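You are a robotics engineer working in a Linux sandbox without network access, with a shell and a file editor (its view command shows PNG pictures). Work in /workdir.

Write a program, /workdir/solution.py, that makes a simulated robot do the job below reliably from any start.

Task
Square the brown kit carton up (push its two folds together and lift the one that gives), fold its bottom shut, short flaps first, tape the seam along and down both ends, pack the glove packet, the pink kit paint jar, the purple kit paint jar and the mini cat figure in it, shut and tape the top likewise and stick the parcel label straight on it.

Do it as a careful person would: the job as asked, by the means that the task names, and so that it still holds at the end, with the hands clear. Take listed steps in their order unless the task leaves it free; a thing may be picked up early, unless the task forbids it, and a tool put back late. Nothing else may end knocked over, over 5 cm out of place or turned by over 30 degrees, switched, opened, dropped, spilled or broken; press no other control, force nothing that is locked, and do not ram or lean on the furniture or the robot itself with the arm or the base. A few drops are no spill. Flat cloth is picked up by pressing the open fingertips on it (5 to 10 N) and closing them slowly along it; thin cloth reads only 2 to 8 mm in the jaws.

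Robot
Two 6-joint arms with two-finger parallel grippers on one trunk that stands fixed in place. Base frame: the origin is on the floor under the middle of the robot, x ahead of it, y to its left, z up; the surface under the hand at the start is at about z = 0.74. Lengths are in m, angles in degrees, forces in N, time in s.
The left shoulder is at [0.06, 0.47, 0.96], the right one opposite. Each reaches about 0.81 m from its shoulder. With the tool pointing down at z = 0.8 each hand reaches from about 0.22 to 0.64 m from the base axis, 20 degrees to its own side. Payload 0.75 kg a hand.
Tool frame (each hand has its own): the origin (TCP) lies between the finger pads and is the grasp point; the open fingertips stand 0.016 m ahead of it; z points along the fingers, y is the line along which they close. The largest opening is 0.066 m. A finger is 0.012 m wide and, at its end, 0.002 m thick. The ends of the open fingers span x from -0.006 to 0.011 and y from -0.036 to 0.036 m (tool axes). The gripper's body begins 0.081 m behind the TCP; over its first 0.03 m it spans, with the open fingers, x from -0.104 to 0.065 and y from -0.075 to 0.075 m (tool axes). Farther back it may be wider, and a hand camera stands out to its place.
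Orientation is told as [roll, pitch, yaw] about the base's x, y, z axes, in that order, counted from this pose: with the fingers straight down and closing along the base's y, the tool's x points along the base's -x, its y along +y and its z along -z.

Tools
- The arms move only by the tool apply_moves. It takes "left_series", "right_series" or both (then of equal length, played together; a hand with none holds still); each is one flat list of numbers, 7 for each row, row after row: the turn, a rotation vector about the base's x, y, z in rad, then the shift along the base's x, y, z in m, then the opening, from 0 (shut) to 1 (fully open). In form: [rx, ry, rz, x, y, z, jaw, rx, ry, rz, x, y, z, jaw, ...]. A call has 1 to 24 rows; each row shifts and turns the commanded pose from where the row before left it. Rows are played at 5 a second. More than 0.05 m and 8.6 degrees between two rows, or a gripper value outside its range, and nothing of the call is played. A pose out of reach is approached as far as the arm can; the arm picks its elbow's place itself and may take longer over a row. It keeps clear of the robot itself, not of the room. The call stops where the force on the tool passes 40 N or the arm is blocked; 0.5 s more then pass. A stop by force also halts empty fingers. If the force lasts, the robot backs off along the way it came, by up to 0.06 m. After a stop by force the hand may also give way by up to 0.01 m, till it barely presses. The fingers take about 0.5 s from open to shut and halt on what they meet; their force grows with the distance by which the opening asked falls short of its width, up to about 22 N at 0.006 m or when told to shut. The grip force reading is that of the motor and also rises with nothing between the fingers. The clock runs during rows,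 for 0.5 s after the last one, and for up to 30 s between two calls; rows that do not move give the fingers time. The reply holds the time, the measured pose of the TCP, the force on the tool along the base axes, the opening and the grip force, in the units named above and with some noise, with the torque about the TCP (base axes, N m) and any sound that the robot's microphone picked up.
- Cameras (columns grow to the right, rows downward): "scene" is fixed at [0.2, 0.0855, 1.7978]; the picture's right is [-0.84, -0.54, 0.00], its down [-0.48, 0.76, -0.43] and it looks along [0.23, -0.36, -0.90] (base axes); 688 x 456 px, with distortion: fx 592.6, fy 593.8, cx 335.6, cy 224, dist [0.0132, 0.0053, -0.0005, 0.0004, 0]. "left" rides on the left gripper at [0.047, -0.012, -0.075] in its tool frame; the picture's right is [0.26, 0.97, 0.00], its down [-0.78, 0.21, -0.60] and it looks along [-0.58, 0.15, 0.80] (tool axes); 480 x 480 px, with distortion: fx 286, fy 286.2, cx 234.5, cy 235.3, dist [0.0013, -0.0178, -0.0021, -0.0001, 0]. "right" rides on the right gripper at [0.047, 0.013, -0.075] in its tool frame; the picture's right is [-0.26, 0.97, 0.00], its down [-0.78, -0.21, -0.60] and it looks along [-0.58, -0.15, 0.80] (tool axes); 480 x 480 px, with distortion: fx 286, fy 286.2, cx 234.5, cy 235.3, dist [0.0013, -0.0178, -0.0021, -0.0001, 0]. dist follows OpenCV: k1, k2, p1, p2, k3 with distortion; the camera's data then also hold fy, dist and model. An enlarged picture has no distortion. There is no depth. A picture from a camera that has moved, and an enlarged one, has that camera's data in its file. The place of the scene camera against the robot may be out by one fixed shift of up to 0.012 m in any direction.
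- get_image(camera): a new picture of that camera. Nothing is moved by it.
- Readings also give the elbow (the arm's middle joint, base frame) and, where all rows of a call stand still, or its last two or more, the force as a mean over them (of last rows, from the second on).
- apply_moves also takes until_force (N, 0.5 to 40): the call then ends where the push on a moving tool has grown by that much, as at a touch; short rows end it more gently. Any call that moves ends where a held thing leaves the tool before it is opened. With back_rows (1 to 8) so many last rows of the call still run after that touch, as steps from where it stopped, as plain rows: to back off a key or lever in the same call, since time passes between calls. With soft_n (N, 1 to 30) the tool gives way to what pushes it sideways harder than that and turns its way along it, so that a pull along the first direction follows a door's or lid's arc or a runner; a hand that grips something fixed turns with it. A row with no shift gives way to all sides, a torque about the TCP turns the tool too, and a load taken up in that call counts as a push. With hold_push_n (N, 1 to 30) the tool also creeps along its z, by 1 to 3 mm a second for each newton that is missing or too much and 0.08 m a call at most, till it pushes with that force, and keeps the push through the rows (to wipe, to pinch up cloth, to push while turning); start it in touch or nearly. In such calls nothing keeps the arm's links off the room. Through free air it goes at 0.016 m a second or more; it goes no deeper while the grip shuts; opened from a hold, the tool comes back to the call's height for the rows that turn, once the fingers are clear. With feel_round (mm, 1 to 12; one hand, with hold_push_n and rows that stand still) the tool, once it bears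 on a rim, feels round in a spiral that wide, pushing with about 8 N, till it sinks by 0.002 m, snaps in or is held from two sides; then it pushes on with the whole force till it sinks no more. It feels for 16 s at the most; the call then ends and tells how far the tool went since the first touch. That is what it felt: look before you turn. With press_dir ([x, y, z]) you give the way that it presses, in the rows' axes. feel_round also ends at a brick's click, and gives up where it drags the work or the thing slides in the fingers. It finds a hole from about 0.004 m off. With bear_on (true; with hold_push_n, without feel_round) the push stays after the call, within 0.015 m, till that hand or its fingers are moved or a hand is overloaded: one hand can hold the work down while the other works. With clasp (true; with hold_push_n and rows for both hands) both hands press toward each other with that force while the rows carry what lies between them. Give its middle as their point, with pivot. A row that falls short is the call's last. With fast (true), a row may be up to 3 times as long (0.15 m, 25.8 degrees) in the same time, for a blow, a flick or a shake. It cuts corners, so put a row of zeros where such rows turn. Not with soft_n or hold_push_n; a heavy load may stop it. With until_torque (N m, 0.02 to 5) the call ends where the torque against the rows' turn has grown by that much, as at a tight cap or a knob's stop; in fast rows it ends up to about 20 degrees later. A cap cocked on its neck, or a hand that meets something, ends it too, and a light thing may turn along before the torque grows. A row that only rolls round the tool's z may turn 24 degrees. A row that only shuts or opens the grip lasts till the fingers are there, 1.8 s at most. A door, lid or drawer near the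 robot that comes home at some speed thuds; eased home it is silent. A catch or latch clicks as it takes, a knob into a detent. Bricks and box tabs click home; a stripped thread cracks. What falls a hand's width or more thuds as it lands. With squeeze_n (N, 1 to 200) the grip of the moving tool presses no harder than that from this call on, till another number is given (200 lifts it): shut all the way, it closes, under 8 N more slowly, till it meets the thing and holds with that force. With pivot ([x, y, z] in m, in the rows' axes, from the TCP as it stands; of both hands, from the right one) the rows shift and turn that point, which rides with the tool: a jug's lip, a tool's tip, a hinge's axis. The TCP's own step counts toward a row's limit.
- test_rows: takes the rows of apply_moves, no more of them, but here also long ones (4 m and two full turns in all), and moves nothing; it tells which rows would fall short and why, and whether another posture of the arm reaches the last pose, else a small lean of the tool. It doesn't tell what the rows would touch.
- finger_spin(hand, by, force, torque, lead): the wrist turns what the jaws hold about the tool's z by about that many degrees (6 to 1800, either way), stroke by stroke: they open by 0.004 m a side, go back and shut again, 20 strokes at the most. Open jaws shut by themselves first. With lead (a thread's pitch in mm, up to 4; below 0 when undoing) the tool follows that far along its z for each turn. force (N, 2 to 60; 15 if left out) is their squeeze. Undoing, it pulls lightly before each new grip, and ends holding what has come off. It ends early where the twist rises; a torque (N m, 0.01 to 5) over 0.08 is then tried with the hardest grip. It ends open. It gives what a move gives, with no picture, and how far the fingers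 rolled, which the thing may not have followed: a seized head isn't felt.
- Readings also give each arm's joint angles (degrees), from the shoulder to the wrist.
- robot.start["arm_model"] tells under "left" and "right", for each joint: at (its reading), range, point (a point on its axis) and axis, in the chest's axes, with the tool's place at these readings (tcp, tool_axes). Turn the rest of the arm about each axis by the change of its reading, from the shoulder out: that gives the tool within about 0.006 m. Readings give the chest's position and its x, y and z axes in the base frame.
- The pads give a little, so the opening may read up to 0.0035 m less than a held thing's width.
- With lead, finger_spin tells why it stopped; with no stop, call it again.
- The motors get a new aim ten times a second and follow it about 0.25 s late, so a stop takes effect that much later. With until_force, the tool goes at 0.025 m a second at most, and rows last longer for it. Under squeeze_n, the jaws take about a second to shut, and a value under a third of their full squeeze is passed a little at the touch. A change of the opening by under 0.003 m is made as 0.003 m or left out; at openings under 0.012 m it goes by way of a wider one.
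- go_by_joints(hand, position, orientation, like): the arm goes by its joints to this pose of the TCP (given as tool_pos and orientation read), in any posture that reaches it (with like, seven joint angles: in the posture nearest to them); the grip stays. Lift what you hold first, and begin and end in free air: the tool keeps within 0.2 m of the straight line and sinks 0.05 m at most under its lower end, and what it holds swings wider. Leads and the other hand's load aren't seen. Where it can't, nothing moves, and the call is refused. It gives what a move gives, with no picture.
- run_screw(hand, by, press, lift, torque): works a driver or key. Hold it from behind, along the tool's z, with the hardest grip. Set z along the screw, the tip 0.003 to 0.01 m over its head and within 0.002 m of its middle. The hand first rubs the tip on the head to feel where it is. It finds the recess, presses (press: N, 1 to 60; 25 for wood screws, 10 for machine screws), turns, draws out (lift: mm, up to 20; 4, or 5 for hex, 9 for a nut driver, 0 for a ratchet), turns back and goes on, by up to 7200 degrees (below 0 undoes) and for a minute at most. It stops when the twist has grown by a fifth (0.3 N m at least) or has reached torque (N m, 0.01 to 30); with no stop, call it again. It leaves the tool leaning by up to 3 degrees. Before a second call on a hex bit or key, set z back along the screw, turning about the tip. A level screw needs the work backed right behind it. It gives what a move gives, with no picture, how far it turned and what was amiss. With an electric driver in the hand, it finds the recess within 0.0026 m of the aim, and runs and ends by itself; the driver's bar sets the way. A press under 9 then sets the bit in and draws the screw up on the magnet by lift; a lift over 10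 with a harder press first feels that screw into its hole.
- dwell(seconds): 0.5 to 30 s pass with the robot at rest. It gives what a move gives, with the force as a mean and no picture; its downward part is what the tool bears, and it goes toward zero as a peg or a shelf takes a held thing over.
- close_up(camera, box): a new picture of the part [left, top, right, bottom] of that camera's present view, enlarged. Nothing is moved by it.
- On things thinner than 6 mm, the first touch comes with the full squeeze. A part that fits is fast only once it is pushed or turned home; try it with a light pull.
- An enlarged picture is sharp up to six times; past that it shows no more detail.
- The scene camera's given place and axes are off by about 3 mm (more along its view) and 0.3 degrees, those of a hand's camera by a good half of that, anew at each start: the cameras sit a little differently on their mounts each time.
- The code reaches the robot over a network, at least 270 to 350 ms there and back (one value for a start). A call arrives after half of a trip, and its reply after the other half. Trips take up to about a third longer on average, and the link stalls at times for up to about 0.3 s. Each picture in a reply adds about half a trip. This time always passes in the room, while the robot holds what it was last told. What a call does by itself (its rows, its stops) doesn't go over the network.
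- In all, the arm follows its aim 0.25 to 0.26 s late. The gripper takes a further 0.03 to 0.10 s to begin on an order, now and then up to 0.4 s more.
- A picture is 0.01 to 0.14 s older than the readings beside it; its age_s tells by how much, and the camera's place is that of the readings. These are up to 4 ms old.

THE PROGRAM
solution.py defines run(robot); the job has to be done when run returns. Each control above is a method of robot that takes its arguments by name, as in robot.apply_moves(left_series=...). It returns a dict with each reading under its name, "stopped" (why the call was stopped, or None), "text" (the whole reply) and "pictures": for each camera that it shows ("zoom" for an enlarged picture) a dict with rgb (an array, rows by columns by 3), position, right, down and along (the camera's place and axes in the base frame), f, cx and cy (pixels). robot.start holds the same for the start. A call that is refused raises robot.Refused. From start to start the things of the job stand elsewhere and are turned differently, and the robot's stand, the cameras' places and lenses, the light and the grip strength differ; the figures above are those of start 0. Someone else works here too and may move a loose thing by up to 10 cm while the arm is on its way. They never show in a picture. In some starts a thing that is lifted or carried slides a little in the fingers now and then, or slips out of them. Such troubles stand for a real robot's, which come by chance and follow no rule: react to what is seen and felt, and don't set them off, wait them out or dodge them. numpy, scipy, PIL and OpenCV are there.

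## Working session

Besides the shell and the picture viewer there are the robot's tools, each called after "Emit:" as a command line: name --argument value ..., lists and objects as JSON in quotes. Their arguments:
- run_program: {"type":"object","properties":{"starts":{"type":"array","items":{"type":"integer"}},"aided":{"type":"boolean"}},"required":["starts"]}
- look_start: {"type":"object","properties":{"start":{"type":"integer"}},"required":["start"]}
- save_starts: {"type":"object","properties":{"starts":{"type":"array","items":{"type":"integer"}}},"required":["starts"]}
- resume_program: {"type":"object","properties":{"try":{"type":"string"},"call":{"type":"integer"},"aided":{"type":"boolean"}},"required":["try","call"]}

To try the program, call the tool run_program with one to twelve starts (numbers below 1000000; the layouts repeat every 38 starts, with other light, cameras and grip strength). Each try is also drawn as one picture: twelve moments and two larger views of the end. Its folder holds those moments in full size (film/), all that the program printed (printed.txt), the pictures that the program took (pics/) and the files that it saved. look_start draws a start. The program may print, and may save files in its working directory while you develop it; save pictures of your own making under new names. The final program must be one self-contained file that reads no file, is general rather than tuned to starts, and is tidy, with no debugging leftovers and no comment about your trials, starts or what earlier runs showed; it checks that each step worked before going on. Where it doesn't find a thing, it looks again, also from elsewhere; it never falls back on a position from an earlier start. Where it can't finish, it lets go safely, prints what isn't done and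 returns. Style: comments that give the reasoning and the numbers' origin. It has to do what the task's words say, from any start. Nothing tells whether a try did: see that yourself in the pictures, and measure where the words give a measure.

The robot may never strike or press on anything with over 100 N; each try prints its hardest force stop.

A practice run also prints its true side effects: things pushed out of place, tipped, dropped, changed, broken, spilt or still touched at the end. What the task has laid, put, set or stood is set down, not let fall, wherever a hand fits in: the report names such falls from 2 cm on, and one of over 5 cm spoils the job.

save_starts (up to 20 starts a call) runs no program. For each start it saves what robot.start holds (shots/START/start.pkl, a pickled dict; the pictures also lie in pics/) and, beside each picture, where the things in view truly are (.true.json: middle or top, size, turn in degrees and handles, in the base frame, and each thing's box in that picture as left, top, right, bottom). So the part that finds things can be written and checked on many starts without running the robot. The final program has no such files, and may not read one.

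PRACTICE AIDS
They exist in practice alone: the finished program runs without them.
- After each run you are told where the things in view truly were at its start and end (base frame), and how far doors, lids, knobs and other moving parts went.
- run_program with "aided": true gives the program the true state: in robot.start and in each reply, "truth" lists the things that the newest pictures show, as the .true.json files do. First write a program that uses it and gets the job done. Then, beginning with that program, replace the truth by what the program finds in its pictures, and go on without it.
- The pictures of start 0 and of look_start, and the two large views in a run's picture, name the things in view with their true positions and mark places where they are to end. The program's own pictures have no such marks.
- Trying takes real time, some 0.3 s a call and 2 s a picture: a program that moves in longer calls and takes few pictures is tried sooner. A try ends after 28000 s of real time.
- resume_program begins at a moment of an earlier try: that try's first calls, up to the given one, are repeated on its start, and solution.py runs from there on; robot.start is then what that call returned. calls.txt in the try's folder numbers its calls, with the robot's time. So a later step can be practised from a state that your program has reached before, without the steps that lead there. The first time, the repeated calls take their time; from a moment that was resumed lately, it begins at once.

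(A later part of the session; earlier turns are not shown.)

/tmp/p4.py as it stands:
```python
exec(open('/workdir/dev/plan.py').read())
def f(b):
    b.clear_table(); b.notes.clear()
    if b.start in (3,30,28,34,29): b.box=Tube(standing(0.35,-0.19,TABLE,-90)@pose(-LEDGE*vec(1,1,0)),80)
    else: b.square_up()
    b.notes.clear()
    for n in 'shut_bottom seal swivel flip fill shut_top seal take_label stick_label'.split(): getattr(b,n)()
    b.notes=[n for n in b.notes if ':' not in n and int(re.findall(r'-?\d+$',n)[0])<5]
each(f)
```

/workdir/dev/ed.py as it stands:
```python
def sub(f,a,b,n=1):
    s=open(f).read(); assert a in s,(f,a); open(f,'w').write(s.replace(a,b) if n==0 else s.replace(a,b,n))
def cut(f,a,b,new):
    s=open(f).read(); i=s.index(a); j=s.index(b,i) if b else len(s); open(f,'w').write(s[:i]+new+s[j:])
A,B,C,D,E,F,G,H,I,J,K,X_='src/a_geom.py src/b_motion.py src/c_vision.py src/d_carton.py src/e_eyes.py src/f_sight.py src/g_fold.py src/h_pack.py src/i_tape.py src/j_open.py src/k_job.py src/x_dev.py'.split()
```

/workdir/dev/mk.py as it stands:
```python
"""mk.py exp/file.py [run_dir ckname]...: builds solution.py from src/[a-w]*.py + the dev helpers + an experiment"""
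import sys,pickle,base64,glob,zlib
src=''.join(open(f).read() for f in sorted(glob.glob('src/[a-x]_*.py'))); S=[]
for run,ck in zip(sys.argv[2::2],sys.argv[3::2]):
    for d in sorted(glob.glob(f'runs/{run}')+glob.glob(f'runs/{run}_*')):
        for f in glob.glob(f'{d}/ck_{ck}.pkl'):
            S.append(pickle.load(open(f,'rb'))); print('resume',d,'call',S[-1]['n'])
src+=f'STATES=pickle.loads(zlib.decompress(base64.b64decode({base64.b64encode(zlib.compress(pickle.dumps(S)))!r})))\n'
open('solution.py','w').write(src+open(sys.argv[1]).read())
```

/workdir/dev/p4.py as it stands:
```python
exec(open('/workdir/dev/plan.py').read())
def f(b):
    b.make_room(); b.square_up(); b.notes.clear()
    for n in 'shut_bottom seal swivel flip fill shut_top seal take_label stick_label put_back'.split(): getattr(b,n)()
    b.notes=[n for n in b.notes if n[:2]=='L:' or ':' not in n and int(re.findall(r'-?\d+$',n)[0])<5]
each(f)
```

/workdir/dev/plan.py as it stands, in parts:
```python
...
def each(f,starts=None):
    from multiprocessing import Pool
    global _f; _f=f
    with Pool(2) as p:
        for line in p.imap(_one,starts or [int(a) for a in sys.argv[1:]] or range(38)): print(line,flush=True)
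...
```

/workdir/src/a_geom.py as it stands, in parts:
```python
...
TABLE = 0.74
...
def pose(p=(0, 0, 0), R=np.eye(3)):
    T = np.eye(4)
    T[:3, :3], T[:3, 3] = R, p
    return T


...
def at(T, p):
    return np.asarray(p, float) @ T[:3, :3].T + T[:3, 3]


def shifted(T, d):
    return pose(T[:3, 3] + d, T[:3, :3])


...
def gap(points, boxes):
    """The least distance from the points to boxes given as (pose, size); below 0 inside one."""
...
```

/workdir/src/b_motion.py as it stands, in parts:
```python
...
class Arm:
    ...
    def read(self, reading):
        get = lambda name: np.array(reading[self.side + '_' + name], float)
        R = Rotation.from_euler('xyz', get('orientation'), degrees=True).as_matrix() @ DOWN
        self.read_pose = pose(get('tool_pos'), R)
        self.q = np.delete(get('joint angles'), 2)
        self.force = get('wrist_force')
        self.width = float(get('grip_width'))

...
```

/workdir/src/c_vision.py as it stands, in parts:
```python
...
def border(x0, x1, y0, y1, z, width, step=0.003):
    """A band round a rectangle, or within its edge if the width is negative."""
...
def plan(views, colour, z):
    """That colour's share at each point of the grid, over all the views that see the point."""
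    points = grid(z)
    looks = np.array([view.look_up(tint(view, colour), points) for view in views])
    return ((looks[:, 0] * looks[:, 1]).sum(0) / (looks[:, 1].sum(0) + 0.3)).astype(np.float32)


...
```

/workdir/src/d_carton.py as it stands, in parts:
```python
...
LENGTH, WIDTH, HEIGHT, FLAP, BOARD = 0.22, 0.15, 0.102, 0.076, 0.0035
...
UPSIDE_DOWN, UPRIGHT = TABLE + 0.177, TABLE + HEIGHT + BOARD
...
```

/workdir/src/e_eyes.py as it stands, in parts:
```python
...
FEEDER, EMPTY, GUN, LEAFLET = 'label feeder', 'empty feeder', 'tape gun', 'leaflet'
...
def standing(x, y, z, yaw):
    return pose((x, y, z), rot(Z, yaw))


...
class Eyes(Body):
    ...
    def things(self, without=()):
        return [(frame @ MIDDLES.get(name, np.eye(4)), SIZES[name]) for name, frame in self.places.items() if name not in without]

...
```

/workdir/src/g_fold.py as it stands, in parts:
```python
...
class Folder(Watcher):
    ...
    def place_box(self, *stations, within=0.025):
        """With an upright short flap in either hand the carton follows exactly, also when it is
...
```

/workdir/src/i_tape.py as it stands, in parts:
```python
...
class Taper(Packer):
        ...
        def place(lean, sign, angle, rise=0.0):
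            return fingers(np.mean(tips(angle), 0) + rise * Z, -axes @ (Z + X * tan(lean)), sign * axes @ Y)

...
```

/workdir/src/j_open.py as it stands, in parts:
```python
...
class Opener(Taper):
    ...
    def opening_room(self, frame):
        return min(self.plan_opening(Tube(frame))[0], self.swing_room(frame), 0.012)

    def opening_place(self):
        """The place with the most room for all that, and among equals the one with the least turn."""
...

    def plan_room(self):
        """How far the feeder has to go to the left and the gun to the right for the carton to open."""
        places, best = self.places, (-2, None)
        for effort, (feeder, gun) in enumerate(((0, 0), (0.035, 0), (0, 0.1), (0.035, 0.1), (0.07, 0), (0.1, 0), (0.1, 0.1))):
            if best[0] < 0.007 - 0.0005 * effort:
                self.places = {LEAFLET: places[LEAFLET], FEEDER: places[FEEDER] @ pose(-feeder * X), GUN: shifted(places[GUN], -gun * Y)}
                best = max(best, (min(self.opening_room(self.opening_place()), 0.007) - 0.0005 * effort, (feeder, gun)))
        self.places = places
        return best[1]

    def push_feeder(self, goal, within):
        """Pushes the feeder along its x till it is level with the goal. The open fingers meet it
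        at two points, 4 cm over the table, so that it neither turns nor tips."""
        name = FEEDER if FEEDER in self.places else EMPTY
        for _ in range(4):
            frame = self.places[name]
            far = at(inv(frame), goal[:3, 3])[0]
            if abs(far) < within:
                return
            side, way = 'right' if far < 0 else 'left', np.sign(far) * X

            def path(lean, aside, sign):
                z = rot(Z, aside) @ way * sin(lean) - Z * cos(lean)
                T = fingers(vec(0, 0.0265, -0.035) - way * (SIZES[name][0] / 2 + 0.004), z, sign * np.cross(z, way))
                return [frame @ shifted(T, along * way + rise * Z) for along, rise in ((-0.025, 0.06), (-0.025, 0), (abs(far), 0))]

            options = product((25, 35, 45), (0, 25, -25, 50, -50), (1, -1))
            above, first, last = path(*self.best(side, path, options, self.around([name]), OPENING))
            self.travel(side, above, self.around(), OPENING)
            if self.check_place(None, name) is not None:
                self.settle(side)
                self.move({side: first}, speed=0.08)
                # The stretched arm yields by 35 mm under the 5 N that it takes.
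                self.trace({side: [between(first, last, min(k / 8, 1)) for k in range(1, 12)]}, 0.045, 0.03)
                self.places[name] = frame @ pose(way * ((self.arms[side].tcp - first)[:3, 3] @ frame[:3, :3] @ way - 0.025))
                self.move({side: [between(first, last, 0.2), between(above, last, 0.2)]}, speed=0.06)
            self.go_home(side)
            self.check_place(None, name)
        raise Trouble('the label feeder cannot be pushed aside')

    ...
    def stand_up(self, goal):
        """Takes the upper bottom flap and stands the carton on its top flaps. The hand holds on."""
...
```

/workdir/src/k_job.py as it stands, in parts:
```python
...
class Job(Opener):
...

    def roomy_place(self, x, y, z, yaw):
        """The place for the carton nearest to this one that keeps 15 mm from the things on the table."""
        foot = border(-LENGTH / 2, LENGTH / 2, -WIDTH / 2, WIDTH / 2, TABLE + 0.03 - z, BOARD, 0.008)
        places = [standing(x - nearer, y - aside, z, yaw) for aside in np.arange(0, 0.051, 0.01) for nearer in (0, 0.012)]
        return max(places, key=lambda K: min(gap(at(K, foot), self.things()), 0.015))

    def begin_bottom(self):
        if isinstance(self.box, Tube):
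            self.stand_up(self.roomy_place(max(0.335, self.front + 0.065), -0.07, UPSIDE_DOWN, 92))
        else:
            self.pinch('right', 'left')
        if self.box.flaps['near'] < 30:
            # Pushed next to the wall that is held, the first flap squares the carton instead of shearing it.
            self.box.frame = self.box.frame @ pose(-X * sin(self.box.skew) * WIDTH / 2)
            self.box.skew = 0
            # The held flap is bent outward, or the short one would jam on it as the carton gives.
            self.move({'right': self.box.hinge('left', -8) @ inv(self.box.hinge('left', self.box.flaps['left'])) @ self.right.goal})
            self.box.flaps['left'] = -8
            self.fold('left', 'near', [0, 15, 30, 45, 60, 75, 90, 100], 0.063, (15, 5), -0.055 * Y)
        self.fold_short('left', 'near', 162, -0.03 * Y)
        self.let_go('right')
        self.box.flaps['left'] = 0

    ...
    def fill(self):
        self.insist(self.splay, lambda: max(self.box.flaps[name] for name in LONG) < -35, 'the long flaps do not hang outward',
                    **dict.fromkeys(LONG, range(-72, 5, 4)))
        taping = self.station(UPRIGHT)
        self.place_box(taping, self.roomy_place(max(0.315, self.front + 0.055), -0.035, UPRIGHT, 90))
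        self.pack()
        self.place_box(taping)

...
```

```bash
cd /workdir && cat > /tmp/e.py <<'E'
exec(open('dev/ed.py').read())
J='src/j_open.py'; K='src/k_job.py'
cut(J,"    def plan_room(self):","    def push_feeder(",'''    def work_place(self, z):
        """The room round the carton and its place: where it is stood on its top flaps, or else where
        it is packed. The left hand reaches in only if that is within 2 cm of the place planned."""
        x, y, yaw = (max(0.335, self.front + 0.065), -0.07, 92) if z == UPSIDE_DOWN else (max(0.315, self.front + 0.055), -0.035, 90)
        foot = border(-LENGTH / 2, LENGTH / 2, -WIDTH / 2, WIDTH / 2, TABLE + 0.03 - z, BOARD, 0.008)
        places = [standing(x - nearer, y - aside, z, yaw) for aside in (0, 0.01, 0.02) for nearer in (0, 0.012)]
        return max(((min(gap(at(K, foot), self.things()), 0.015), K) for K in places), key=lambda place: place[0])

    def plan_room(self):
        """How far the feeder has to go to the left and the gun to the right for the work on the carton."""
        places, best = self.places, (-2, None)
        for feeder, gun in sorted(product((0, 0.035, 0.07, 0.1, 0.14, 0.19), (0, 0.1)), key=sum):
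            self.places = {LEAFLET: places[LEAFLET], FEEDER: places[FEEDER] @ pose(-feeder * X), GUN: shifted(places[GUN], -gun * Y)}
            room, effort = min(self.work_place(z)[0] for z in (UPSIDE_DOWN, UPRIGHT)) - 0.008, 0.014 * (feeder + gun)
            if room - effort > best[0]:
                best = max(best, (min(self.opening_room(self.opening_place()), room) - effort, (feeder, gun)))
        self.places = places
        return best[1]

''')
cut(K,"    def roomy_place(","    def begin_bottom(","")
sub(K,"self.stand_up(self.roomy_place(max(0.335, self.front + 0.065), -0.07, UPSIDE_DOWN, 92))","self.stand_up(self.work_place(UPSIDE_DOWN)[1])")
sub(K,"self.place_box(taping, self.roomy_place(max(0.315, self.front + 0.055), -0.035, UPRIGHT, 90))","self.place_box(taping, self.work_place(UPRIGHT)[1])")
E
cat dev/ed.py; python3 /tmp/e.py && cat > /tmp/q2.py <<'E'
exec(open('/workdir/dev/plan.py').read())
def f(b): return str(b.plan_room())
each(f)
E
OMP_NUM_THREADS=1 python3 /tmp/q2.py | grep -v '(0, 0)'; OMP_NUM_THREADS=1 python3 dev/p4.py 29 30 31
```

```text
def sub(f,a,b,n=1):
    s=open(f).read(); assert a in s,(f,a); open(f,'w').write(s.replace(a,b) if n==0 else s.replace(a,b,n))
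def cut(f,a,b,new):
    s=open(f).read(); i=s.index(a); j=s.index(b,i) if b else len(s); open(f,'w').write(s[:i]+new+s[j:])
A,B,C,D,E,F,G,H,I,J,K,X_='src/a_geom.py src/b_motion.py src/c_vision.py src/d_carton.py src/e_eyes.py src/f_sight.py src/g_fold.py src/h_pack.py src/i_tape.py src/j_open.py src/k_job.py src/x_dev.py'.split()
3  (0.1, 0) [0 calls 0 rows 11s]
17  (0, 0.1) [0 calls 0 rows 11s]
28  (0, 0.1) [0 calls 0 rows 57s]
29  (0.035, 0) [0 calls 0 rows 12s]
30  (0.19, 0) [0 calls 0 rows 9s]
31  (0.035, 0) [0 calls 0 rows 11s]
29 L:(1, -20)  [721 calls 3577 rows 39s]
30 L:(-1, 20)  [726 calls 3433 rows 33s]
31 L:(-1, -20)  [734 calls 3554 rows 32s]
```

```bash
cd /workdir && grep -H -E 'push' runs/117_start*/log.txt | cut -c1-200 | head; cat exp/f3.py; cat src/x_dev.py; python3 dev/mk.py exp/f3.py && cp -r src old/src_b118
```

```text
runs/117_start17/log.txt:90 pushed [-8, 2, 0] -2
runs/117_start17/log.txt:1106 pushed [1, -2, 0] -2
runs/117_start3/log.txt:112 pushed [-3, 4, 0] -2
runs/117_start3/log.txt:1103 pushed [1, -7, 0] -1
runs/117_start30/log.txt:130 pushed [-6, 9, 0] -3
def run(robot):
    b=Bot(robot,STATES); b.steps(*ALL)
import pickle,warnings,base64,itertools,zlib,sys,traceback
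TOPCLASS=[c for c in list(globals().values()) if isinstance(c,type) and issubclass(c,Body)][-1]
warnings.simplefilter('ignore')
V=vec; P=itertools.product
def r3(v,n=3): return np.round(np.asarray(v,float),n).tolist() if n else np.round(v).astype(int).tolist()
def mm(v): return r3(np.asarray(v)*1e3,0)
def log(*a):
    with open('log.txt','a') as f: print(*a,file=f)
def freeze(o):
    n=type(o).__name__
    if n=='View': return ('@',n,dict(K=o.K,given=o.given,T=o.T,free=np.ones(o.free.shape,np.uint8),side=None))
    if n in ('Arm','Tube','Box'): return ('@',n,freeze(o.__dict__))
    return {k:freeze(v) for k,v in o.items()} if isinstance(o,dict) else o
def thaw(o):
    if isinstance(o,tuple) and len(o)==3 and isinstance(o[0],str) and o[0]=='@':
        n=object.__new__(globals()[o[1]]); n.__dict__.update(thaw(o[2])); return n
    return {k:thaw(v) for k,v in o.items()} if isinstance(o,dict) else o
def true_tube(T):
    """T: name -> truth entry. The flat frame (6 dof) and the angle."""
    g=lambda k:T.get('brown kit carton '+k); W=[g(w+' wall')['now'] if w!='back' else 180-g('back wall')['now'] for w in ('left','right','back') if g(w+' wall')]
    if not W: return None
    a=np.mean(W); u=V(cos(a),0,sin(a)); n=V(-sin(a),0,cos(a)); M={'front':V(0.11,0,BOARD),'back':V(0.11,0,BOARD)+0.15*u,'left':V(0,0,BOARD)+0.075*u,'right':V(0.22,0,BOARD)+0.075*u}
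    O={'back':Z,'left':n,'right':-n}; A=[];B=[]
    for w,p in M.items():
        h=0.051 if w in ('front','back') else 0.047
        for end,s in (('top',1),('bottom',-1)):
            t=g(f'{w} {end} flap')
            if t: A.append(p+s*h*Y); B.append(t['pivot'])
        t=g(w+' wall')
        if t: A.append(p+O[w]*BOARD/2); B.append(t['centre'])
    if 'brown kit carton' in T: A.append(M['front']-Z*BOARD/2); B.append(T['brown kit carton']['centre'])
    if len(A)<4: return None
    A,B=np.array(A),np.array(B); R=Rotation.align_vectors(B-B.mean(0),A-A.mean(0))[0].as_matrix()
    return Tube(pose(B.mean(0)-R@A.mean(0),R),a)
def true_box(T,like,gauge):
    t=true_tube(T)
    if t is None: return None
    t.frame=gauge@t.frame
    if isinstance(like,Tube): return t
    b=t.as_box(); end='bottom'
    if b.frame[2,2]<0: b.frame=b.frame@pose((0,0,-HEIGHT),rot(Y,180)); b.skew=-b.skew; end='top'
    if b.frame[:3,0]@like.frame[:3,0]<0: b.frame=b.frame@pose(R=rot(Z,180))
    b.flaps=dict(like.flaps); b.seen=[]
    for w in ('front','back','left','right'):
        f=T.get(f'brown kit carton {w} {end} flap')
        if f: k=min(SIDES,key=lambda k:norm(b.hinge(k,0)[:3,3]-at(gauge,f['pivot']))); b.flaps[k]=f['now']; b.seen.append(k)
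    return b
def show(b):
    if b is None: return 'none'
    K=b.frame; s=f"{mm(K[:3,3])} h{heading(K[:3,0]):.1f}"+(f" tilt{np.degrees(np.arccos(min(K[2,2],1))):.0f}" if K[2,2]<0.9995 else '')
    return s+(f" a{b.angle:.1f}" if isinstance(b,Tube) else f" sk{b.skew:.1f} "+' '.join(f"{k[0]}{v:.0f}{'' if k in getattr(b,'seen',SIDES) else '?'}" for k,v in b.flaps.items()))
class Bot(TOPCLASS):
    cheat=False; verbose=False
    def __init__(s,robot,states=()):
        st=[x for x in states if abs(x['t']-robot.start['t'])<0.02] or ([min(states,key=lambda x:np.abs(x['arms']['left'][2]['q']-np.delete(robot.start['left_joint angles'],2)).sum())] if states and robot.start['t']>0 else [])
        if st:
            s.__dict__.update(thaw(st[0])); s.robot=robot; s.left,s.right=s.arms['left'],s.arms['right']; log('resumed',s.n); s.__dict__.setdefault('homes',{h:s.choose_home(h) for h in HANDS})
        else:
            s.n=0; s.t=0; s.truth={}; s.now={}; s.gauge=np.eye(4); s.done=[]; s.tag=''; TOPCLASS.__init__(s,robot); s.note(robot.start)
    def ck(s,name):
        pickle.dump(freeze({k:v for k,v in s.__dict__.items() if k not in ('robot','left','right','last','verbose','cheat','overview')}),open(f'ck_{name}.pkl','wb')); open('cks.txt','a').write(f'{name} {s.n} {s.t:.0f}\n')
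    def note(s,r):
        if r.get('truth') and r.get('pictures'):
            s.now={}
            for t in r['truth']: s.now[t['name']+('2' if t['name'] in s.now else '')]=t
            s.truth.update(s.now)
        elif r.get('truth'):
            s.now={}
            for t in r['truth']: s.now[t['name']+('2' if t['name'] in s.now else '')]=t
    def call(s,name,**k):
        r=TOPCLASS.call(s,name,**k); s.n+=1; s.t=r.get('t',s.t); s.note(r); s.last=r
        extra=[l for l in r['text'].split('\n') if l and not l.startswith(('left_','right_','chest','t:','taken')) and 'joints allow' not in l and 'of its own' not in l and 'so far' not in l and ('heard' not in l or 'thud' in l) and l!=r['stopped']]
        if extra or r['stopped']: log(s.n,'!!',re.sub(r'stopped in|: the force on the tool passed its limit|\(the readings.*stop\)|; the commanded pose.*|hand|, approached as far as the arm can','',f"{r['stopped'] or ''} {extra or ''}"),s.where())
        for c,p in (r.get('pictures') or {}).items():
            p=dict(p,rgb=cv2.imencode('.png',np.asarray(p['rgb'],np.uint8))[1])
            pickle.dump(dict(pic=p,cam=k.get('camera'),state=freeze({k:v for k,v in s.__dict__.items() if k in ('arms','box','places','gauge','front','left_edge','overhead_fix','mounts','mount_fix','homes')}),truth=r.get('truth'),tag=s.where()),open(f'shot_{s.n:04d}.pkl','wb'))
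        return r
    def where(s):
        return '>'.join(dict.fromkeys(f.name for f in traceback.extract_stack() if hasattr(TOPCLASS,f.name) and f.name not in ('call','play','move','swing','look','look_down','find_box','best')))
    def tb(s): return true_box(s.now,s.box,s.gauge)
    def say(s,tag='',hands=HANDS):
        log(s.n,tag,*[f"{h[0].upper()}{mm(s.arms[h].lag)}w{s.arms[h].width*1e3:.1f}" for h in hands],show(s.tb()))
    def rate(s,*a,**k): s.found=TOPCLASS.rate(s,*a,**k); return s.found
    def best(s,side,make,*a,**k):
        o=TOPCLASS.best(s,side,make,*a,**k); s.rate(side,[make(*o)],*a[1:4])
        if s.verbose==1 or s.found[0]<0.004: log(s.n,'best',s.where(),side,[r3(x,2) if np.ndim(x)<2 else '.' for x in o],mm(s.found[0]))
        return o
    def trace(s,*a,**k):
        s.tr=True; r=TOPCLASS.trace(s,*a,**k); s.tr=False; return r
    def move(s,*a,**k):
        r=TOPCLASS.move(s,*a,**k)
        print(s.n,s.where(),*[f"{h[0].upper()}{mm(s.arms[h].lag)}w{s.arms[h].width*1e3:.1f}" for h in HANDS],show(s.tb()) if s.box else '',file=open('moves.txt','a'))
        return r
    def survey(s):
        TOPCLASS.survey(s); s.call('get_image',camera='scene'); t=true_tube(s.now)
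        if t: s.gauge=s.box.frame@inv(standing(*t.frame[:2,3],TABLE,heading(t.frame[:3,0])))
        log('flat',show(s.box),'gauge',mm(at(s.gauge,(0.4,-0.1,TABLE))-V(0.4,-0.1,TABLE)),f'{heading(s.gauge[:3,0]):.1f} edges {s.front:.3f} {s.left_edge:.3f}',*[f'{n[:4]}{s.off(n)}' for n in s.places if n!=LEAFLET])
    def true_place(s,name,like=None):
        like=s.places[name] if like is None else like
        key={PACKET:'glove packet',CAT:'mini cat figure',FEEDER:'parcel label',EMPTY:'none',GUN:'red tape gun'}.get(name,'jar')
        L=[s.gauge@pose(t['centre'],rot(Z,t['yaw']))@pose((0.0365,0.009,0) if name==GUN else (0,0,0)) for k,t in s.now.items() if key in k and 'centre' in t]
        return min(L,key=lambda K:norm((K-like)[:3,3])) if L else None
    def off(s,name):
        K=s.true_place(name)
        return '?' if K is None else mm((s.places[name]-K)[:2,3])+([] if 'jar' in name else [round(wrap(heading(s.places[name][:3,0])-heading(K[:3,0]),180))])
    def check_place(s,side,name):
        r=TOPCLASS.check_place(s,side,name); (r is None or s.verbose==1 or name in (GUN,FEEDER) and max(np.abs(s.off(name)) if s.off(name)!='?' else [0])>3) and log(s.n,'check',name[:4],None if r is None else 'ok',s.off(name)); return r
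    def find_again(s,name):
        TOPCLASS.find_again(s,name); log(s.n,'AGAIN',name,mm(s.places[name][:3,3]),s.off(name))
    def carry(s,side,name,plan,*a):
        r=TOPCLASS.carry(s,side,name,plan,*a); (not r or s.verbose==1) and log(s.n,'carry',side,name[:4],r,mm(plan[2][:3,3]),'lean',round(np.degrees(np.arccos(min(1,-plan[0][2,2]))))); return r
    def report(s,t): log(s.n,'RETRY',t,traceback.format_exc().count('') and '>'.join(f.name for f in traceback.extract_tb(sys.exc_info()[2])[1:]))
    def find_box(s,**k):
        K=s.box.frame; est=dict(getattr(s.box,'flaps',{}))
        try: TOPCLASS.find_box(s,**k)
        finally:
            t=s.tb(); b=s.box; e=''
            if t:
                m=FLAT_MIDDLE if isinstance(b,Tube) else 0*X; d=(at(b.frame,m)-at(t.frame,m))[:2]; h=wrap(heading(b.frame[:3,0])-heading(t.frame[:3,0]))
                if norm(d)>0.003 or abs(h)>1.2: e+=f' ERR{mm(d)},{h:.1f}'
                e+=''.join(f' {n[0]}~{b.flaps[n]:.0f}' for n in est if abs(b.flaps[n]-t.flaps[n])>5)+(f' a~{b.angle:.0f}' if not est and abs(b.angle-t.angle)>5 else '')
                d=(t.frame-K)[:2,3]; h=wrap(heading(t.frame[:3,0])-heading(K[:3,0]))
                if norm(d)>0.008 or abs(h)>3: e+=f' moved{mm(d)},{h:.0f}'
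            log(s.n,s.where().replace('>insist','').split('>')[-1][:9],re.sub(r', (7[34].|91.|84.)\]',']',show(t)+e).replace(', ',','))
    def unbend(s,st,fl,*a):
        t=s.tb(); TOPCLASS.unbend(s,st,fl,*a)
        if s.verbose==1: log(s.n,'unbend',*[f'{n} est {abs(s.box.flaps[n])*1.445+17:.0f} true {t.flaps[n] if t else 0:.0f}' for n in fl.values()])
    def plan_room(s): r=TOPCLASS.plan_room(s); any(r) and log(s.n,'ROOM',r); return r
    def push_feeder(s,g,w): n=FEEDER if FEEDER in s.places else EMPTY; a=s.places[n]; TOPCLASS.push_feeder(s,g,w); a is not s.places[n] and log(s.n,'pushed',mm(at(inv(g),s.places[n][:3,3])),round(heading((inv(g)@s.places[n])[:3,0])))
    def pin_ledge(s,w,h): r=TOPCLASS.pin_ledge(s,w,h); log(s.n,'pin',*w,f'h{h*1e3:.1f} miss {r*1e3:.1f} e{s.err*1e3:.0f}',mm(s.left.lag)); return r
    def feel_table(s,*a): s.err=TOPCLASS.feel_table(s,*a); return s.err
    def true_gun(s):
        t=s.now.get('red tape gun'); N=s.right.tcp@inv(GUN_HOLD)
        if not t: return None
        c,h=at(s.gauge,t['centre']),at(s.gauge,t['handles'][0])
        f=lambda p:np.r_[(N[:3,:3]@spin(p)@V(-.0936,-.0176,0)-(h-c))*1e3,np.degrees(np.arccos((N[:3,:3]@spin(p))[2,2]))-t['tilt'],p*0.01]
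        p=least_squares(f,np.ones(3)*.1).x; R=N[:3,:3]@spin(p); s.inhand=p
        return pose(c+R@V(.0365,.009,0),R)
    def gunsay(s,tag='',face=None,file='log.txt'):
        log=lambda *a:print(*a,file=open(file,'a'))
        G=s.true_gun(); b=s.tb()
        if G is None or b is None: return log(s.n,tag,'?')
        N=s.right.tcp@inv(GUN_HOLD); p=at(inv(b.frame),at(G,ROLLER))
        if face: p=V((p-face[0])@face[1],p[1],(p-face[0])@face[2])
        log(s.n,tag,mm(p),'in hand',r3(s.inhand,0),mm(at(inv(N),at(G,ROLLER))-ROLLER),'box',mm(at(inv(s.box.frame),b.frame[:3,3])))
    def sight_gun(s):
        r=TOPCLASS.sight_gun(s); G=s.true_gun(); log(s.n,f'sight {r:.2f} droop {-np.degrees(turn_between(GUN_HOLD,s.hold))[1]:.1f}','' if G is None else f'true {s.inhand[1]:.1f}'); return r
    def roll(s,face,along,slope,off):
        r=TOPCLASS.roll(s,face,along,slope,off); k='F' if face is END else 'S'
        if isinstance(s.verbose,str) and k in s.verbose: s.gunsay(f'{k} {along*1e3:.0f} {off*1e3:.0f} {r or ""}',face)
        s.gunsay(f'{k} {along*1e3:.0f} {off*1e3:.0f} {r or ""}',face,'rolls.txt')
        s.tag+=(' '+k if off>0.01 and s.tag[-1:]!=k else '')+''.join(f" {'' if x=='rip' else x}{along*1e3:.0f}" for x in r)
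        if r and off<0.01 and 'red tape gun' in s.now and s.tb(): G=s.true_gun(); s.lat=getattr(s,'lat',[])+[(at(inv(s.tb().frame),at(G,ROLLER))[1]*1e3,s.inhand[2])]
        return r
    def seam_taped(s): r=TOPCLASS.seam_taped(s); t=s.tb(); t and r!=(t.flaps['left']>80) and log(s.n,'TAPE CHECK WRONG',r); return r
    def travel(s,side,T,boxes,width=None):
        q=s.arms[side].joints_for(T,0.005); c=1 if q is None else s.room(side,boxes,width).clearance(q)
        c<0.003 and log(s.n,'tight travel',s.where(),side,mm(c)); return TOPCLASS.travel(s,side,T,boxes,width)
    def tape(s):
        s.tag=''; s.lat=[]
        try: return TOPCLASS.tape(s)
        finally: log(s.n,'tape',re.sub(r'(?<=\d) (?=-?\d)',',',s.tag),*(['| lat,rot',r3(np.min(s.lat,0),0),r3(np.max(s.lat,0),0)] if s.lat else []))
    def pack(s): TOPCLASS.pack(s); s.go_home(*HANDS); s.look_down(s.box.frame[:3,3],0.15); s.inbox()
    def stick_label(s):
        TOPCLASS.stick_label(s); t=s.now.get('parcel label'); K=s.tb().frame; log(s.n,'LABEL',t and (mm(at(inv(K)@s.gauge,t['centre'])),round(wrap(t['yaw']+heading(s.gauge[:3,0])-heading(K[:3,0])+90,180)-90*0),t['tilt']))
    def find_label(s,v,near):
        r=TOPCLASS.find_label(s,v,near); t=s.now.get('parcel label'); K=s.box.frame
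        log(s.n,f'label seen {r[0]:.2f}',mm(at(inv(K),r[1][:3,3])),round(wrap(heading((inv(K)@r[1])[:3,0])+90,180),1),'true',t and (mm(at(inv(K)@s.gauge,t['centre'])),round(wrap(t['yaw']+heading(s.gauge[:3,0])-heading(K[:3,0])+90,180)),t['tilt']),s.label_hold,'box',s.tb() and mm(at(inv(K),s.tb().frame[:3,3]))); return r
    def seal_bottom(s): s.seal()
    def seal_top(s): s.seal()
    def inbox(s):
        log(s.n,'in box',[(k[:5],mm(at(inv(s.box.frame)@s.gauge,V(*t['centre']))),round(wrap(t['yaw']-heading(s.box.frame[:3,0]),180)),t['tilt']) for k,t in s.now.items() if ('jar' in k or 'cat' in k or 'glove' in k) and 'centre' in t])
    def steps(s,*names):
        for n in names:
            if n in s.done: continue
            try: getattr(s,n)()
            except Exception as e: log('TROUBLE' if isinstance(e,Trouble) else 'ERROR',n,repr(e),'>'.join(f'{f.name}' for f in traceback.extract_tb(e.__traceback__)[1:]),'' if isinstance(e,Trouble) else traceback.extract_tb(e.__traceback__)[-1].line); s.call('get_image',camera='scene'); return False
            s.done.append(n); s.ck(n)
        return True
ALL='survey make_room square_up shut_bottom seal_bottom swivel flip fill shut_top seal_top take_label stick_label put_back'.split()
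```

Emit:
run_program --starts '[9,11,12,13,14,15,18,20,21,24,29,30]' --aided true

```text
start 9: the program ran to its end; ended at 1841 s after 1032 calls; force stops 1, the hardest at 50 N; side effects: none; picture: runs/118_start9/film.png
truly, at the start (base frame, m): brown kit carton middle [0.443, -0.163, 0.742], turned -105.0 degrees; glove packet middle [0.293, 0.053, 0.753], turned -111.0 degrees; brown kit carton inside top [0.4, -0.151, 0.818], turned -105.0 degrees; kit paint jar middle [0.363, 0.148, 0.765], turned 179.0 degrees; kit paint jar middle [0.454, 0.163, 0.765], turned -75.0 degrees; mini cat figure middle [0.407, 0.045, 0.778], turned 51.0 degrees; parcel label middle [0.558, 0.132, 0.815], turned -62.0 degrees; brown kit carton front bottom flap middle [0.357, -0.14, 0.742], turned to 0.0 degrees (shut 90.0, open 0.0); brown kit carton left bottom flap middle [0.37, -0.107, 0.748], turned to 0.0 degrees (shut 90.0, open 0.0); brown kit carton left wall middle [0.452, -0.129, 0.748], turned to 2.0 degrees (shut 90.0, open 0.0); brown kit carton back bottom flap middle [0.318, -0.285, 0.751], turned to 0.0 degrees (shut 90.0, open 0.0); brown kit carton back wall middle [0.404, -0.308, 0.751], turned to 178.0 degrees (shut 90.0, open 0.0); brown kit carton left top flap middle [0.534, -0.151, 0.748], turned to 0.0 degrees (shut 90.0, open 0.0); brown kit carton front top flap middle [0.528, -0.186, 0.742], turned to 0.0 degrees (shut 90.0, open 0.0); brown kit carton back top flap middle [0.49, -0.331, 0.751], turned to 0.0 degrees (shut 90.0, open 0.0); label feeder middle [0.581, 0.144, 0.777], turned -62.0 degrees
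truly, at the end (base frame, m): brown kit carton middle [0.306, -0.161, 0.792], turned 125.0 degrees; mini cat figure middle [0.372, -0.12, 0.782], turned 133.0 degrees; parcel label middle [0.392, -0.096, 0.845], turned -146.0 degrees; brown kit carton left top flap middle [0.408, -0.176, 0.838], turned to 91.6 degrees (shut 90.0, open 0.0); brown kit carton front top flap middle [0.337, -0.139, 0.843], turned to 90.2 degrees (shut 90.0, open 0.0); brown kit carton left wall middle [0.431, -0.206, 0.792], turned to 87.4 degrees (shut 90.0, open 0.0); red tape gun middle [0.493, -0.538, 0.769], turned 35.0 degrees; brown kit carton right wall middle [0.303, -0.023, 0.792], turned to 87.4 degrees (shut 90.0, open 0.0); brown kit carton right top flap middle [0.326, -0.053, 0.839], turned to 90.7 degrees (shut 90.0, open 0.0); brown kit carton back top flap middle [0.397, -0.09, 0.843], turned to 90.3 degrees (shut 90.0, open 0.0); label feeder middle [0.581, 0.144, 0.777], turned -62.0 degrees; brown kit carton back wall middle [0.428, -0.068, 0.792], turned to 92.6 degrees (shut 90.0, open 0.0)
truly, parts that move: brown kit carton front bottom flap turns from 90 (shut) to 0 (open) degrees: 0 at the start, -0.8 to 90.4 on the way, 90 at the end; brown kit carton left bottom flap turns from 90 (shut) to 0 (open) degrees: 0 at the start, 0 to 153 on the way, 89.7 at the end; brown kit carton left wall turns from 90 (shut) to 0 (open) degrees: 2 at the start, 2 to 135 on the way, 87.4 at the end; brown kit carton back bottom flap turns from 90 (shut) to 0 (open) degrees: 0 at the start, -6.7 to 90.4 on the way, 90 at the end; brown kit carton back wall turns from 90 (shut) to 0 (open) degrees: 178 at the start, 45 to 178 on the way, 92.6 at the end; brown kit carton left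 top flap turns from 90 (shut) to 0 (open) degrees: 0 at the start, -0.1 to 151.7 on the way, 91.6 at the end; brown kit carton front top flap turns from 90 (shut) to 0 (open) degrees: 0 at the start, -101.3 to 90.4 on the way, 90.2 at the end; brown kit carton back top flap turns from 90 (shut) to 0 (open) degrees: 0 at the start, -101 to 90.4 on the way, 90.3 at the end

start 11: the program ran to its end; ended at 2152 s after 1143 calls; force stops 0; side effects: none; picture: runs/118_start11/film.png
truly, at the start (base frame, m): brown kit carton middle [0.372, -0.192, 0.742], turned -88.0 degrees; glove packet middle [0.438, 0.097, 0.753], turned 149.0 degrees; brown kit carton inside top [0.327, -0.194, 0.818], turned -88.0 degrees; kit paint jar middle [0.41, -0.016, 0.765], turned 34.0 degrees; kit paint jar middle [0.459, 0.19, 0.765], turned 15.0 degrees; mini cat figure middle [0.279, 0.001, 0.778], turned 65.0 degrees; parcel label middle [0.567, 0.134, 0.815], turned -72.0 degrees; brown kit carton left bottom flap middle [0.286, -0.16, 0.748], turned to 0.0 degrees (shut 90.0, open 0.0); brown kit carton left wall middle [0.371, -0.157, 0.748], turned to 2.0 degrees (shut 90.0, open 0.0); brown kit carton front bottom flap middle [0.283, -0.195, 0.742], turned to 0.0 degrees (shut 90.0, open 0.0); label feeder middle [0.592, 0.142, 0.777], turned -72.0 degrees; brown kit carton left top flap middle [0.455, -0.155, 0.748], turned to 0.0 degrees (shut 90.0, open 0.0); brown kit carton front top flap middle [0.46, -0.19, 0.742], turned to 0.0 degrees (shut 90.0, open 0.0); brown kit carton back bottom flap middle [0.287, -0.345, 0.751], turned to 0.0 degrees (shut 90.0, open 0.0); brown kit carton back wall middle [0.376, -0.342, 0.751], turned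 to 178.0 degrees (shut 90.0, open 0.0); brown kit carton back top flap middle [0.465, -0.34, 0.751], turned to 0.0 degrees (shut 90.0, open 0.0)
truly, at the end (base frame, m): brown kit carton middle [0.305, -0.162, 0.792], turned 122.0 degrees; mini cat figure middle [0.367, -0.123, 0.782], turned -62.0 degrees; parcel label middle [0.399, -0.103, 0.845], turned -148.0 degrees; brown kit carton left top flap middle [0.406, -0.182, 0.837], turned to 92.6 degrees (shut 90.0, open 0.0); brown kit carton front top flap middle [0.337, -0.142, 0.843], turned to 90.3 degrees (shut 90.0, open 0.0); brown kit carton left wall middle [0.427, -0.214, 0.792], turned to 87.4 degrees (shut 90.0, open 0.0); brown kit carton right wall middle [0.309, -0.024, 0.792], turned to 87.4 degrees (shut 90.0, open 0.0); red tape gun middle [0.472, -0.604, 0.769], turned 26.0 degrees; brown kit carton right top flap middle [0.33, -0.056, 0.839], turned to 90.0 degrees (shut 90.0, open 0.0); brown kit carton back top flap middle [0.399, -0.096, 0.843], turned to 90.3 degrees (shut 90.0, open 0.0); label feeder middle [0.592, 0.142, 0.777], turned -72.0 degrees; brown kit carton back wall middle [0.431, -0.075, 0.792], turned to 92.6 degrees (shut 90.0, open 0.0)
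truly, parts that move: brown kit carton left bottom flap turns from 90 (shut) to 0 (open) degrees: 0 at the start, 0 to 153.7 on the way, 89.9 at the end; brown kit carton left wall turns from 90 (shut) to 0 (open) degrees: 2 at the start, 2 to 135 on the way, 87.4 at the end; brown kit carton front bottom flap turns from 90 (shut) to 0 (open) degrees: 0 at the start, -1.5 to 90.4 on the way, 90 at the end; brown kit carton left top flap turns from 90 (shut) to 0 (open) degrees: 0 at the start, -1.6 to 153.4 on the way, 92.6 at the end; brown kit carton front top flap turns from 90 (shut) to 0 (open) degrees: 0 at the start, -105.5 to 90.4 on the way, 90.3 at the end; brown kit carton back bottom flap turns from 90 (shut) to 0 (open) degrees: 0 at the start, -6.9 to 90.4 on the way, 90 at the end; brown kit carton back wall turns from 90 (shut) to 0 (open) degrees: 178 at the start, 45 to 178 on the way, 92.6 at the end; brown kit carton back top flap turns from 90 (shut) to 0 (open) degrees: 0 at the start, -97.7 to 90.4 on the way, 90.3 at the end

start 12: the program ran to its end; ended at 1811 s after 991 calls; force stops 2, the hardest at 40 N; side effects: none; picture: runs/118_start12/film.png
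truly, at the start (base frame, m): glove packet middle [0.447, 0.049, 0.753], turned 79.0 degrees; brown kit carton inside top [0.407, -0.143, 0.818], turned -103.0 degrees; kit paint jar middle [0.326, 0.16, 0.765], turned -100.0 degrees; kit paint jar middle [0.396, 0.249, 0.765], turned 69.0 degrees; mini cat figure middle [0.53, 0.012, 0.778], turned -90.0 degrees; parcel label middle [0.614, 0.107, 0.815], turned -86.0 degrees; brown kit carton left bottom flap middle [0.375, -0.1, 0.748], turned to 0.0 degrees (shut 90.0, open 0.0); brown kit carton front bottom flap middle [0.364, -0.133, 0.742], turned to 0.0 degrees (shut 90.0, open 0.0); brown kit carton back bottom flap middle [0.331, -0.279, 0.751], turned to 0.0 degrees (shut 90.0, open 0.0); brown kit carton left wall middle [0.458, -0.119, 0.748], turned to 2.0 degrees (shut 90.0, open 0.0); brown kit carton back wall middle [0.417, -0.299, 0.751], turned to 178.0 degrees (shut 90.0, open 0.0); brown kit carton left top flap middle [0.541, -0.137, 0.748], turned to 0.0 degrees (shut 90.0, open 0.0); brown kit carton front top flap middle [0.537, -0.172, 0.742], turned to 0.0 degrees (shut 90.0, open 0.0); label feeder middle [0.64, 0.109, 0.777], turned -86.0 degrees
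truly, at the end (base frame, m): brown kit carton middle [0.293, -0.156, 0.792], turned 115.0 degrees; mini cat figure middle [0.367, -0.122, 0.782], turned -68.0 degrees; parcel label middle [0.391, -0.112, 0.845], turned -156.0 degrees; brown kit carton left top flap middle [0.391, -0.188, 0.837], turned to 93.2 degrees (shut 90.0, open 0.0); brown kit carton left wall middle [0.409, -0.222, 0.792], turned to 87.4 degrees (shut 90.0, open 0.0); brown kit carton front top flap middle [0.328, -0.14, 0.843], turned to 90.3 degrees (shut 90.0, open 0.0); brown kit carton right wall middle [0.314, -0.019, 0.792], turned to 87.4 degrees (shut 90.0, open 0.0); brown kit carton back top flap middle [0.395, -0.102, 0.843], turned to 90.4 degrees (shut 90.0, open 0.0); brown kit carton right top flap middle [0.332, -0.053, 0.838], turned to 91.8 degrees (shut 90.0, open 0.0); brown kit carton back wall middle [0.43, -0.086, 0.792], turned to 92.6 degrees (shut 90.0, open 0.0); red tape gun middle [0.577, -0.601, 0.769], turned 13.0 degrees
truly, parts that move: brown kit carton left bottom flap turns from 90 (shut) to 0 (open) degrees: 0 at the start, -0.1 to 159.7 on the way, 93.3 at the end; brown kit carton front bottom flap turns from 90 (shut) to 0 (open) degrees: 0 at the start, -1.9 to 90.5 on the way, 90 at the end; brown kit carton back bottom flap turns from 90 (shut) to 0 (open) degrees: 0 at the start, -8.1 to 90.4 on the way, 90 at the end; brown kit carton left wall turns from 90 (shut) to 0 (open) degrees: 2 at the start, 2 to 135 on the way, 87.4 at the end; brown kit carton back wall turns from 90 (shut) to 0 (open) degrees: 178 at the start, 45 to 178 on the way, 92.6 at the end; brown kit carton left top flap turns from 90 (shut) to 0 (open) degrees: 0 at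 the start, 0 to 154.6 on the way, 93.2 at the end; brown kit carton front top flap turns from 90 (shut) to 0 (open) degrees: 0 at the start, -102.9 to 90.4 on the way, 90.3 at the end; brown kit carton back top flap turns from 90 (shut) to 0 (open) degrees: 0 at the start, -100.2 to 90.4 on the way, 90.4 at the end

start 13: the program ran to its end; ended at 1708 s after 994 calls; force stops 1, the hardest at 40 N; side effects: none; picture: runs/118_start13/film.png
truly, at the start (base frame, m): glove packet middle [0.431, 0.08, 0.753], turned -43.0 degrees; brown kit carton inside top [0.411, -0.137, 0.818], turned -112.0 degrees; kit paint jar middle [0.597, 0.017, 0.765], turned 12.0 degrees; kit paint jar middle [0.448, 0.176, 0.765], turned -86.0 degrees; mini cat figure middle [0.32, -0.01, 0.778], turned 138.0 degrees; parcel label middle [0.561, 0.196, 0.815], turned -84.0 degrees; brown kit carton back bottom flap middle [0.313, -0.259, 0.751], turned to 0.0 degrees (shut 90.0, open 0.0); brown kit carton front bottom flap middle [0.37, -0.12, 0.742], turned to 0.0 degrees (shut 90.0, open 0.0); brown kit carton left bottom flap middle [0.387, -0.089, 0.748], turned to 0.0 degrees (shut 90.0, open 0.0); brown kit carton back wall middle [0.395, -0.293, 0.751], turned to 178.0 degrees (shut 90.0, open 0.0); label feeder middle [0.587, 0.199, 0.777], turned -84.0 degrees; brown kit carton left wall middle [0.466, -0.122, 0.748], turned to 2.0 degrees (shut 90.0, open 0.0); brown kit carton back top flap middle [0.477, -0.327, 0.751], turned to 0.0 degrees (shut 90.0, open 0.0); brown kit carton left top flap middle [0.544, -0.154, 0.748], turned to 0.0 degrees (shut 90.0, open 0.0); brown kit carton front top flap middle [0.535, -0.188, 0.742], turned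 to 0.0 degrees (shut 90.0, open 0.0)
truly, at the end (base frame, m): brown kit carton middle [0.295, -0.157, 0.792], turned 121.0 degrees; mini cat figure middle [0.36, -0.118, 0.782], turned -59.0 degrees; parcel label middle [0.388, -0.095, 0.845], turned -149.0 degrees; brown kit carton left top flap middle [0.396, -0.178, 0.835], turned to 95.6 degrees (shut 90.0, open 0.0); brown kit carton front top flap middle [0.328, -0.137, 0.843], turned to 90.4 degrees (shut 90.0, open 0.0); brown kit carton left wall middle [0.417, -0.21, 0.792], turned to 87.4 degrees (shut 90.0, open 0.0); brown kit carton right wall middle [0.301, -0.019, 0.792], turned to 87.4 degrees (shut 90.0, open 0.0); brown kit carton right top flap middle [0.322, -0.051, 0.838], turned to 91.7 degrees (shut 90.0, open 0.0); brown kit carton back top flap middle [0.39, -0.091, 0.843], turned to 90.4 degrees (shut 90.0, open 0.0); label feeder middle [0.587, 0.199, 0.777], turned -84.0 degrees; red tape gun middle [0.596, -0.492, 0.769], turned 8.0 degrees; brown kit carton back wall middle [0.423, -0.072, 0.792], turned to 92.6 degrees (shut 90.0, open 0.0)
truly, parts that move: brown kit carton back bottom flap turns from 90 (shut) to 0 (open) degrees: 0 at the start, -9.8 to 90.4 on the way, 90 at the end; brown kit carton front bottom flap turns from 90 (shut) to 0 (open) degrees: 0 at the start, -1.1 to 90.4 on the way, 90 at the end; brown kit carton left bottom flap turns from 90 (shut) to 0 (open) degrees: 0 at the start, 0 to 149.1 on the way, 89.7 at the end; brown kit carton back wall turns from 90 (shut) to 0 (open) degrees: 178 at the start, 45 to 178 on the way, 92.6 at the end; brown kit carton left wall turns from 90 (shut) to 0 (open) degrees: 2 at the start, 2 to 135 on the way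, 87.4 at the end; brown kit carton back top flap turns from 90 (shut) to 0 (open) degrees: 0 at the start, -101.7 to 90.4 on the way, 90.4 at the end; brown kit carton left top flap turns from 90 (shut) to 0 (open) degrees: 0 at the start, -1.6 to 158.2 on the way, 95.6 at the end; brown kit carton front top flap turns from 90 (shut) to 0 (open) degrees: 0 at the start, -101.1 to 90.4 on the way, 90.4 at the end

start 14: the program ran to its end; ended at 1228 s after 654 calls; force stops 0; side effects: none; picture: runs/118_start14/film.png
truly, at the start (base frame, m): brown kit carton middle [0.474, -0.205, 0.742], turned -90.0 degrees; glove packet middle [0.331, -0.039, 0.753], turned 128.0 degrees; brown kit carton inside top [0.429, -0.205, 0.818], turned -90.0 degrees; kit paint jar middle [0.524, -0.02, 0.765], turned -102.0 degrees; kit paint jar middle [0.45, 0.169, 0.765], turned 29.0 degrees; mini cat figure middle [0.309, 0.1, 0.778], turned 25.0 degrees; parcel label middle [0.594, 0.095, 0.815], turned -90.0 degrees; brown kit carton left bottom flap middle [0.389, -0.17, 0.748], turned to 0.0 degrees (shut 90.0, open 0.0); brown kit carton front bottom flap middle [0.385, -0.205, 0.742], turned to 0.0 degrees (shut 90.0, open 0.0); label feeder middle [0.62, 0.095, 0.777], turned -90.0 degrees; brown kit carton left wall middle [0.474, -0.17, 0.748], turned to 2.0 degrees (shut 90.0, open 0.0); brown kit carton back bottom flap middle [0.385, -0.355, 0.751], turned to 0.0 degrees (shut 90.0, open 0.0); brown kit carton right bottom flap middle [0.389, -0.39, 0.744], turned to -0.0 degrees (shut 90.0, open 0.0); brown kit carton left top flap middle [0.559, -0.17, 0.748], turned to 0.0 degrees (shut 90.0, open 0.0); brown kit carton back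 wall middle [0.474, -0.355, 0.751], turned to 178.0 degrees (shut 90.0, open 0.0); brown kit carton front top flap middle [0.563, -0.205, 0.742], turned to 0.0 degrees (shut 90.0, open 0.0)
truly, at the end (base frame, m): brown kit carton middle [0.388, -0.035, 0.792], turned -4.0 degrees; glove packet middle [0.502, 0.283, 0.753], turned -120.0 degrees; brown kit carton inside top [0.383, -0.112, 0.748], turned -4.0 degrees; kit paint jar middle [0.561, 0.375, 0.765], turned 178.0 degrees; kit paint jar middle [0.368, 0.375, 0.765], turned 48.0 degrees; mini cat figure middle [0.453, 0.375, 0.778], turned 65.0 degrees; parcel label middle [0.594, 0.095, 0.815], turned -90.0 degrees; brown kit carton front top flap middle [0.39, -0.002, 0.862], turned to -59.7 degrees (shut 90.0, open 0.0); brown kit carton left top flap middle [0.274, -0.105, 0.877], turned to -0.0 degrees (shut 90.0, open 0.0); red tape gun middle [0.494, -0.625, 0.769], turned 13.0 degrees; brown kit carton left wall middle [0.274, -0.105, 0.792], turned to 87.8 degrees (shut 90.0, open 0.0)
truly, parts that move: brown kit carton left bottom flap turns from 90 (shut) to 0 (open) degrees: 0 at the start, -1.3 to 148.2 on the way, 89.9 at the end; brown kit carton front bottom flap turns from 90 (shut) to 0 (open) degrees: 0 at the start, -2.6 to 90.6 on the way, 90.2 at the end; brown kit carton left wall turns from 90 (shut) to 0 (open) degrees: 2 at the start, 2 to 135 on the way, 87.8 at the end; brown kit carton back bottom flap turns from 90 (shut) to 0 (open) degrees: 0 at the start, -10.7 to 90.5 on the way, 90.2 at the end; brown kit carton right bottom flap turns from 90 (shut) to 0 (open) degrees: -0 at the start, -0 to 154.1 on the way, 90.1 at the end; brown kit carton left top flap turns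 from 90 (shut) to 0 (open) degrees: 0 at the start, 0 to 0.6 on the way, -0 at the end; brown kit carton back wall turns from 90 (shut) to 0 (open) degrees: 178 at the start, 45 to 178 on the way, 92.2 at the end; brown kit carton front top flap turns from 90 (shut) to 0 (open) degrees: 0 at the start, -101 to 6.2 on the way, -59.7 at the end

start 15: the program ran to its end; ended at 2220 s after 1262 calls; force stops 0; side effects: none; picture: runs/118_start15/film.png
truly, at the start (base frame, m): brown kit carton middle [0.443, -0.274, 0.742], turned -100.0 degrees; glove packet middle [0.524, 0.24, 0.753], turned -35.0 degrees; brown kit carton inside top [0.399, -0.266, 0.818], turned -100.0 degrees; kit paint jar middle [0.543, -0.066, 0.765], turned -164.0 degrees; kit paint jar middle [0.409, -0.051, 0.765], turned 119.0 degrees; mini cat figure middle [0.633, -0.126, 0.778], turned -2.0 degrees; parcel label middle [0.598, 0.078, 0.815], turned -114.0 degrees; brown kit carton left bottom flap middle [0.365, -0.225, 0.748], turned to 0.0 degrees (shut 90.0, open 0.0); brown kit carton front bottom flap middle [0.355, -0.259, 0.742], turned to 0.0 degrees (shut 90.0, open 0.0); brown kit carton left wall middle [0.449, -0.239, 0.748], turned to 2.0 degrees (shut 90.0, open 0.0); label feeder middle [0.621, 0.067, 0.777], turned -114.0 degrees; brown kit carton back bottom flap middle [0.33, -0.406, 0.751], turned to 0.0 degrees (shut 90.0, open 0.0); brown kit carton left top flap middle [0.533, -0.253, 0.748], turned to 0.0 degrees (shut 90.0, open 0.0); brown kit carton back wall middle [0.417, -0.421, 0.751], turned to 178.0 degrees (shut 90.0, open 0.0); brown kit carton front top flap middle [0.53, -0.289, 0.742], turned to 0.0 degrees (shut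 90.0, open 0.0); brown kit carton back top flap middle [0.505, -0.436, 0.751], turned to 0.0 degrees (shut 90.0, open 0.0)
truly, at the end (base frame, m): brown kit carton middle [0.29, -0.151, 0.792], turned 116.0 degrees; mini cat figure middle [0.363, -0.115, 0.782], turned 120.0 degrees; parcel label middle [0.598, 0.078, 0.815], turned -114.0 degrees; brown kit carton left top flap middle [0.388, -0.182, 0.836], turned to 94.2 degrees (shut 90.0, open 0.0); brown kit carton left wall middle [0.406, -0.216, 0.792], turned to 87.4 degrees (shut 90.0, open 0.0); brown kit carton front top flap middle [0.324, -0.135, 0.843], turned to 89.7 degrees (shut 90.0, open 0.0); red tape gun middle [0.559, -0.48, 0.786], turned 75.0 degrees; brown kit carton right wall middle [0.309, -0.014, 0.792], turned to 87.4 degrees (shut 90.0, open 0.0); brown kit carton right top flap middle [0.327, -0.048, 0.839], turned to 90.3 degrees (shut 90.0, open 0.0); brown kit carton back top flap middle [0.391, -0.095, 0.843], turned to 89.8 degrees (shut 90.0, open 0.0); brown kit carton back wall middle [0.425, -0.079, 0.792], turned to 92.6 degrees (shut 90.0, open 0.0)
truly, parts that move: brown kit carton left bottom flap turns from 90 (shut) to 0 (open) degrees: 0 at the start, 0 to 153.3 on the way, 89.7 at the end; brown kit carton front bottom flap turns from 90 (shut) to 0 (open) degrees: 0 at the start, -0.8 to 90.4 on the way, 90 at the end; brown kit carton left wall turns from 90 (shut) to 0 (open) degrees: 2 at the start, 2 to 135 on the way, 87.4 at the end; brown kit carton back bottom flap turns from 90 (shut) to 0 (open) degrees: 0 at the start, -8.6 to 90.4 on the way, 90 at the end; brown kit carton left top flap turns from 90 (shut) to 0 (open) degrees: 0 at the start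, -2.3 to 156.9 on the way, 94.2 at the end; brown kit carton back wall turns from 90 (shut) to 0 (open) degrees: 178 at the start, 45 to 178 on the way, 92.6 at the end; brown kit carton front top flap turns from 90 (shut) to 0 (open) degrees: 0 at the start, -99.7 to 89.7 on the way, 89.7 at the end; brown kit carton back top flap turns from 90 (shut) to 0 (open) degrees: 0 at the start, -100 to 90.3 on the way, 89.8 at the end

start 18: the program ran to its end; ended at 1951 s after 1118 calls; force stops 0; side effects: none; picture: runs/118_start18/film.png
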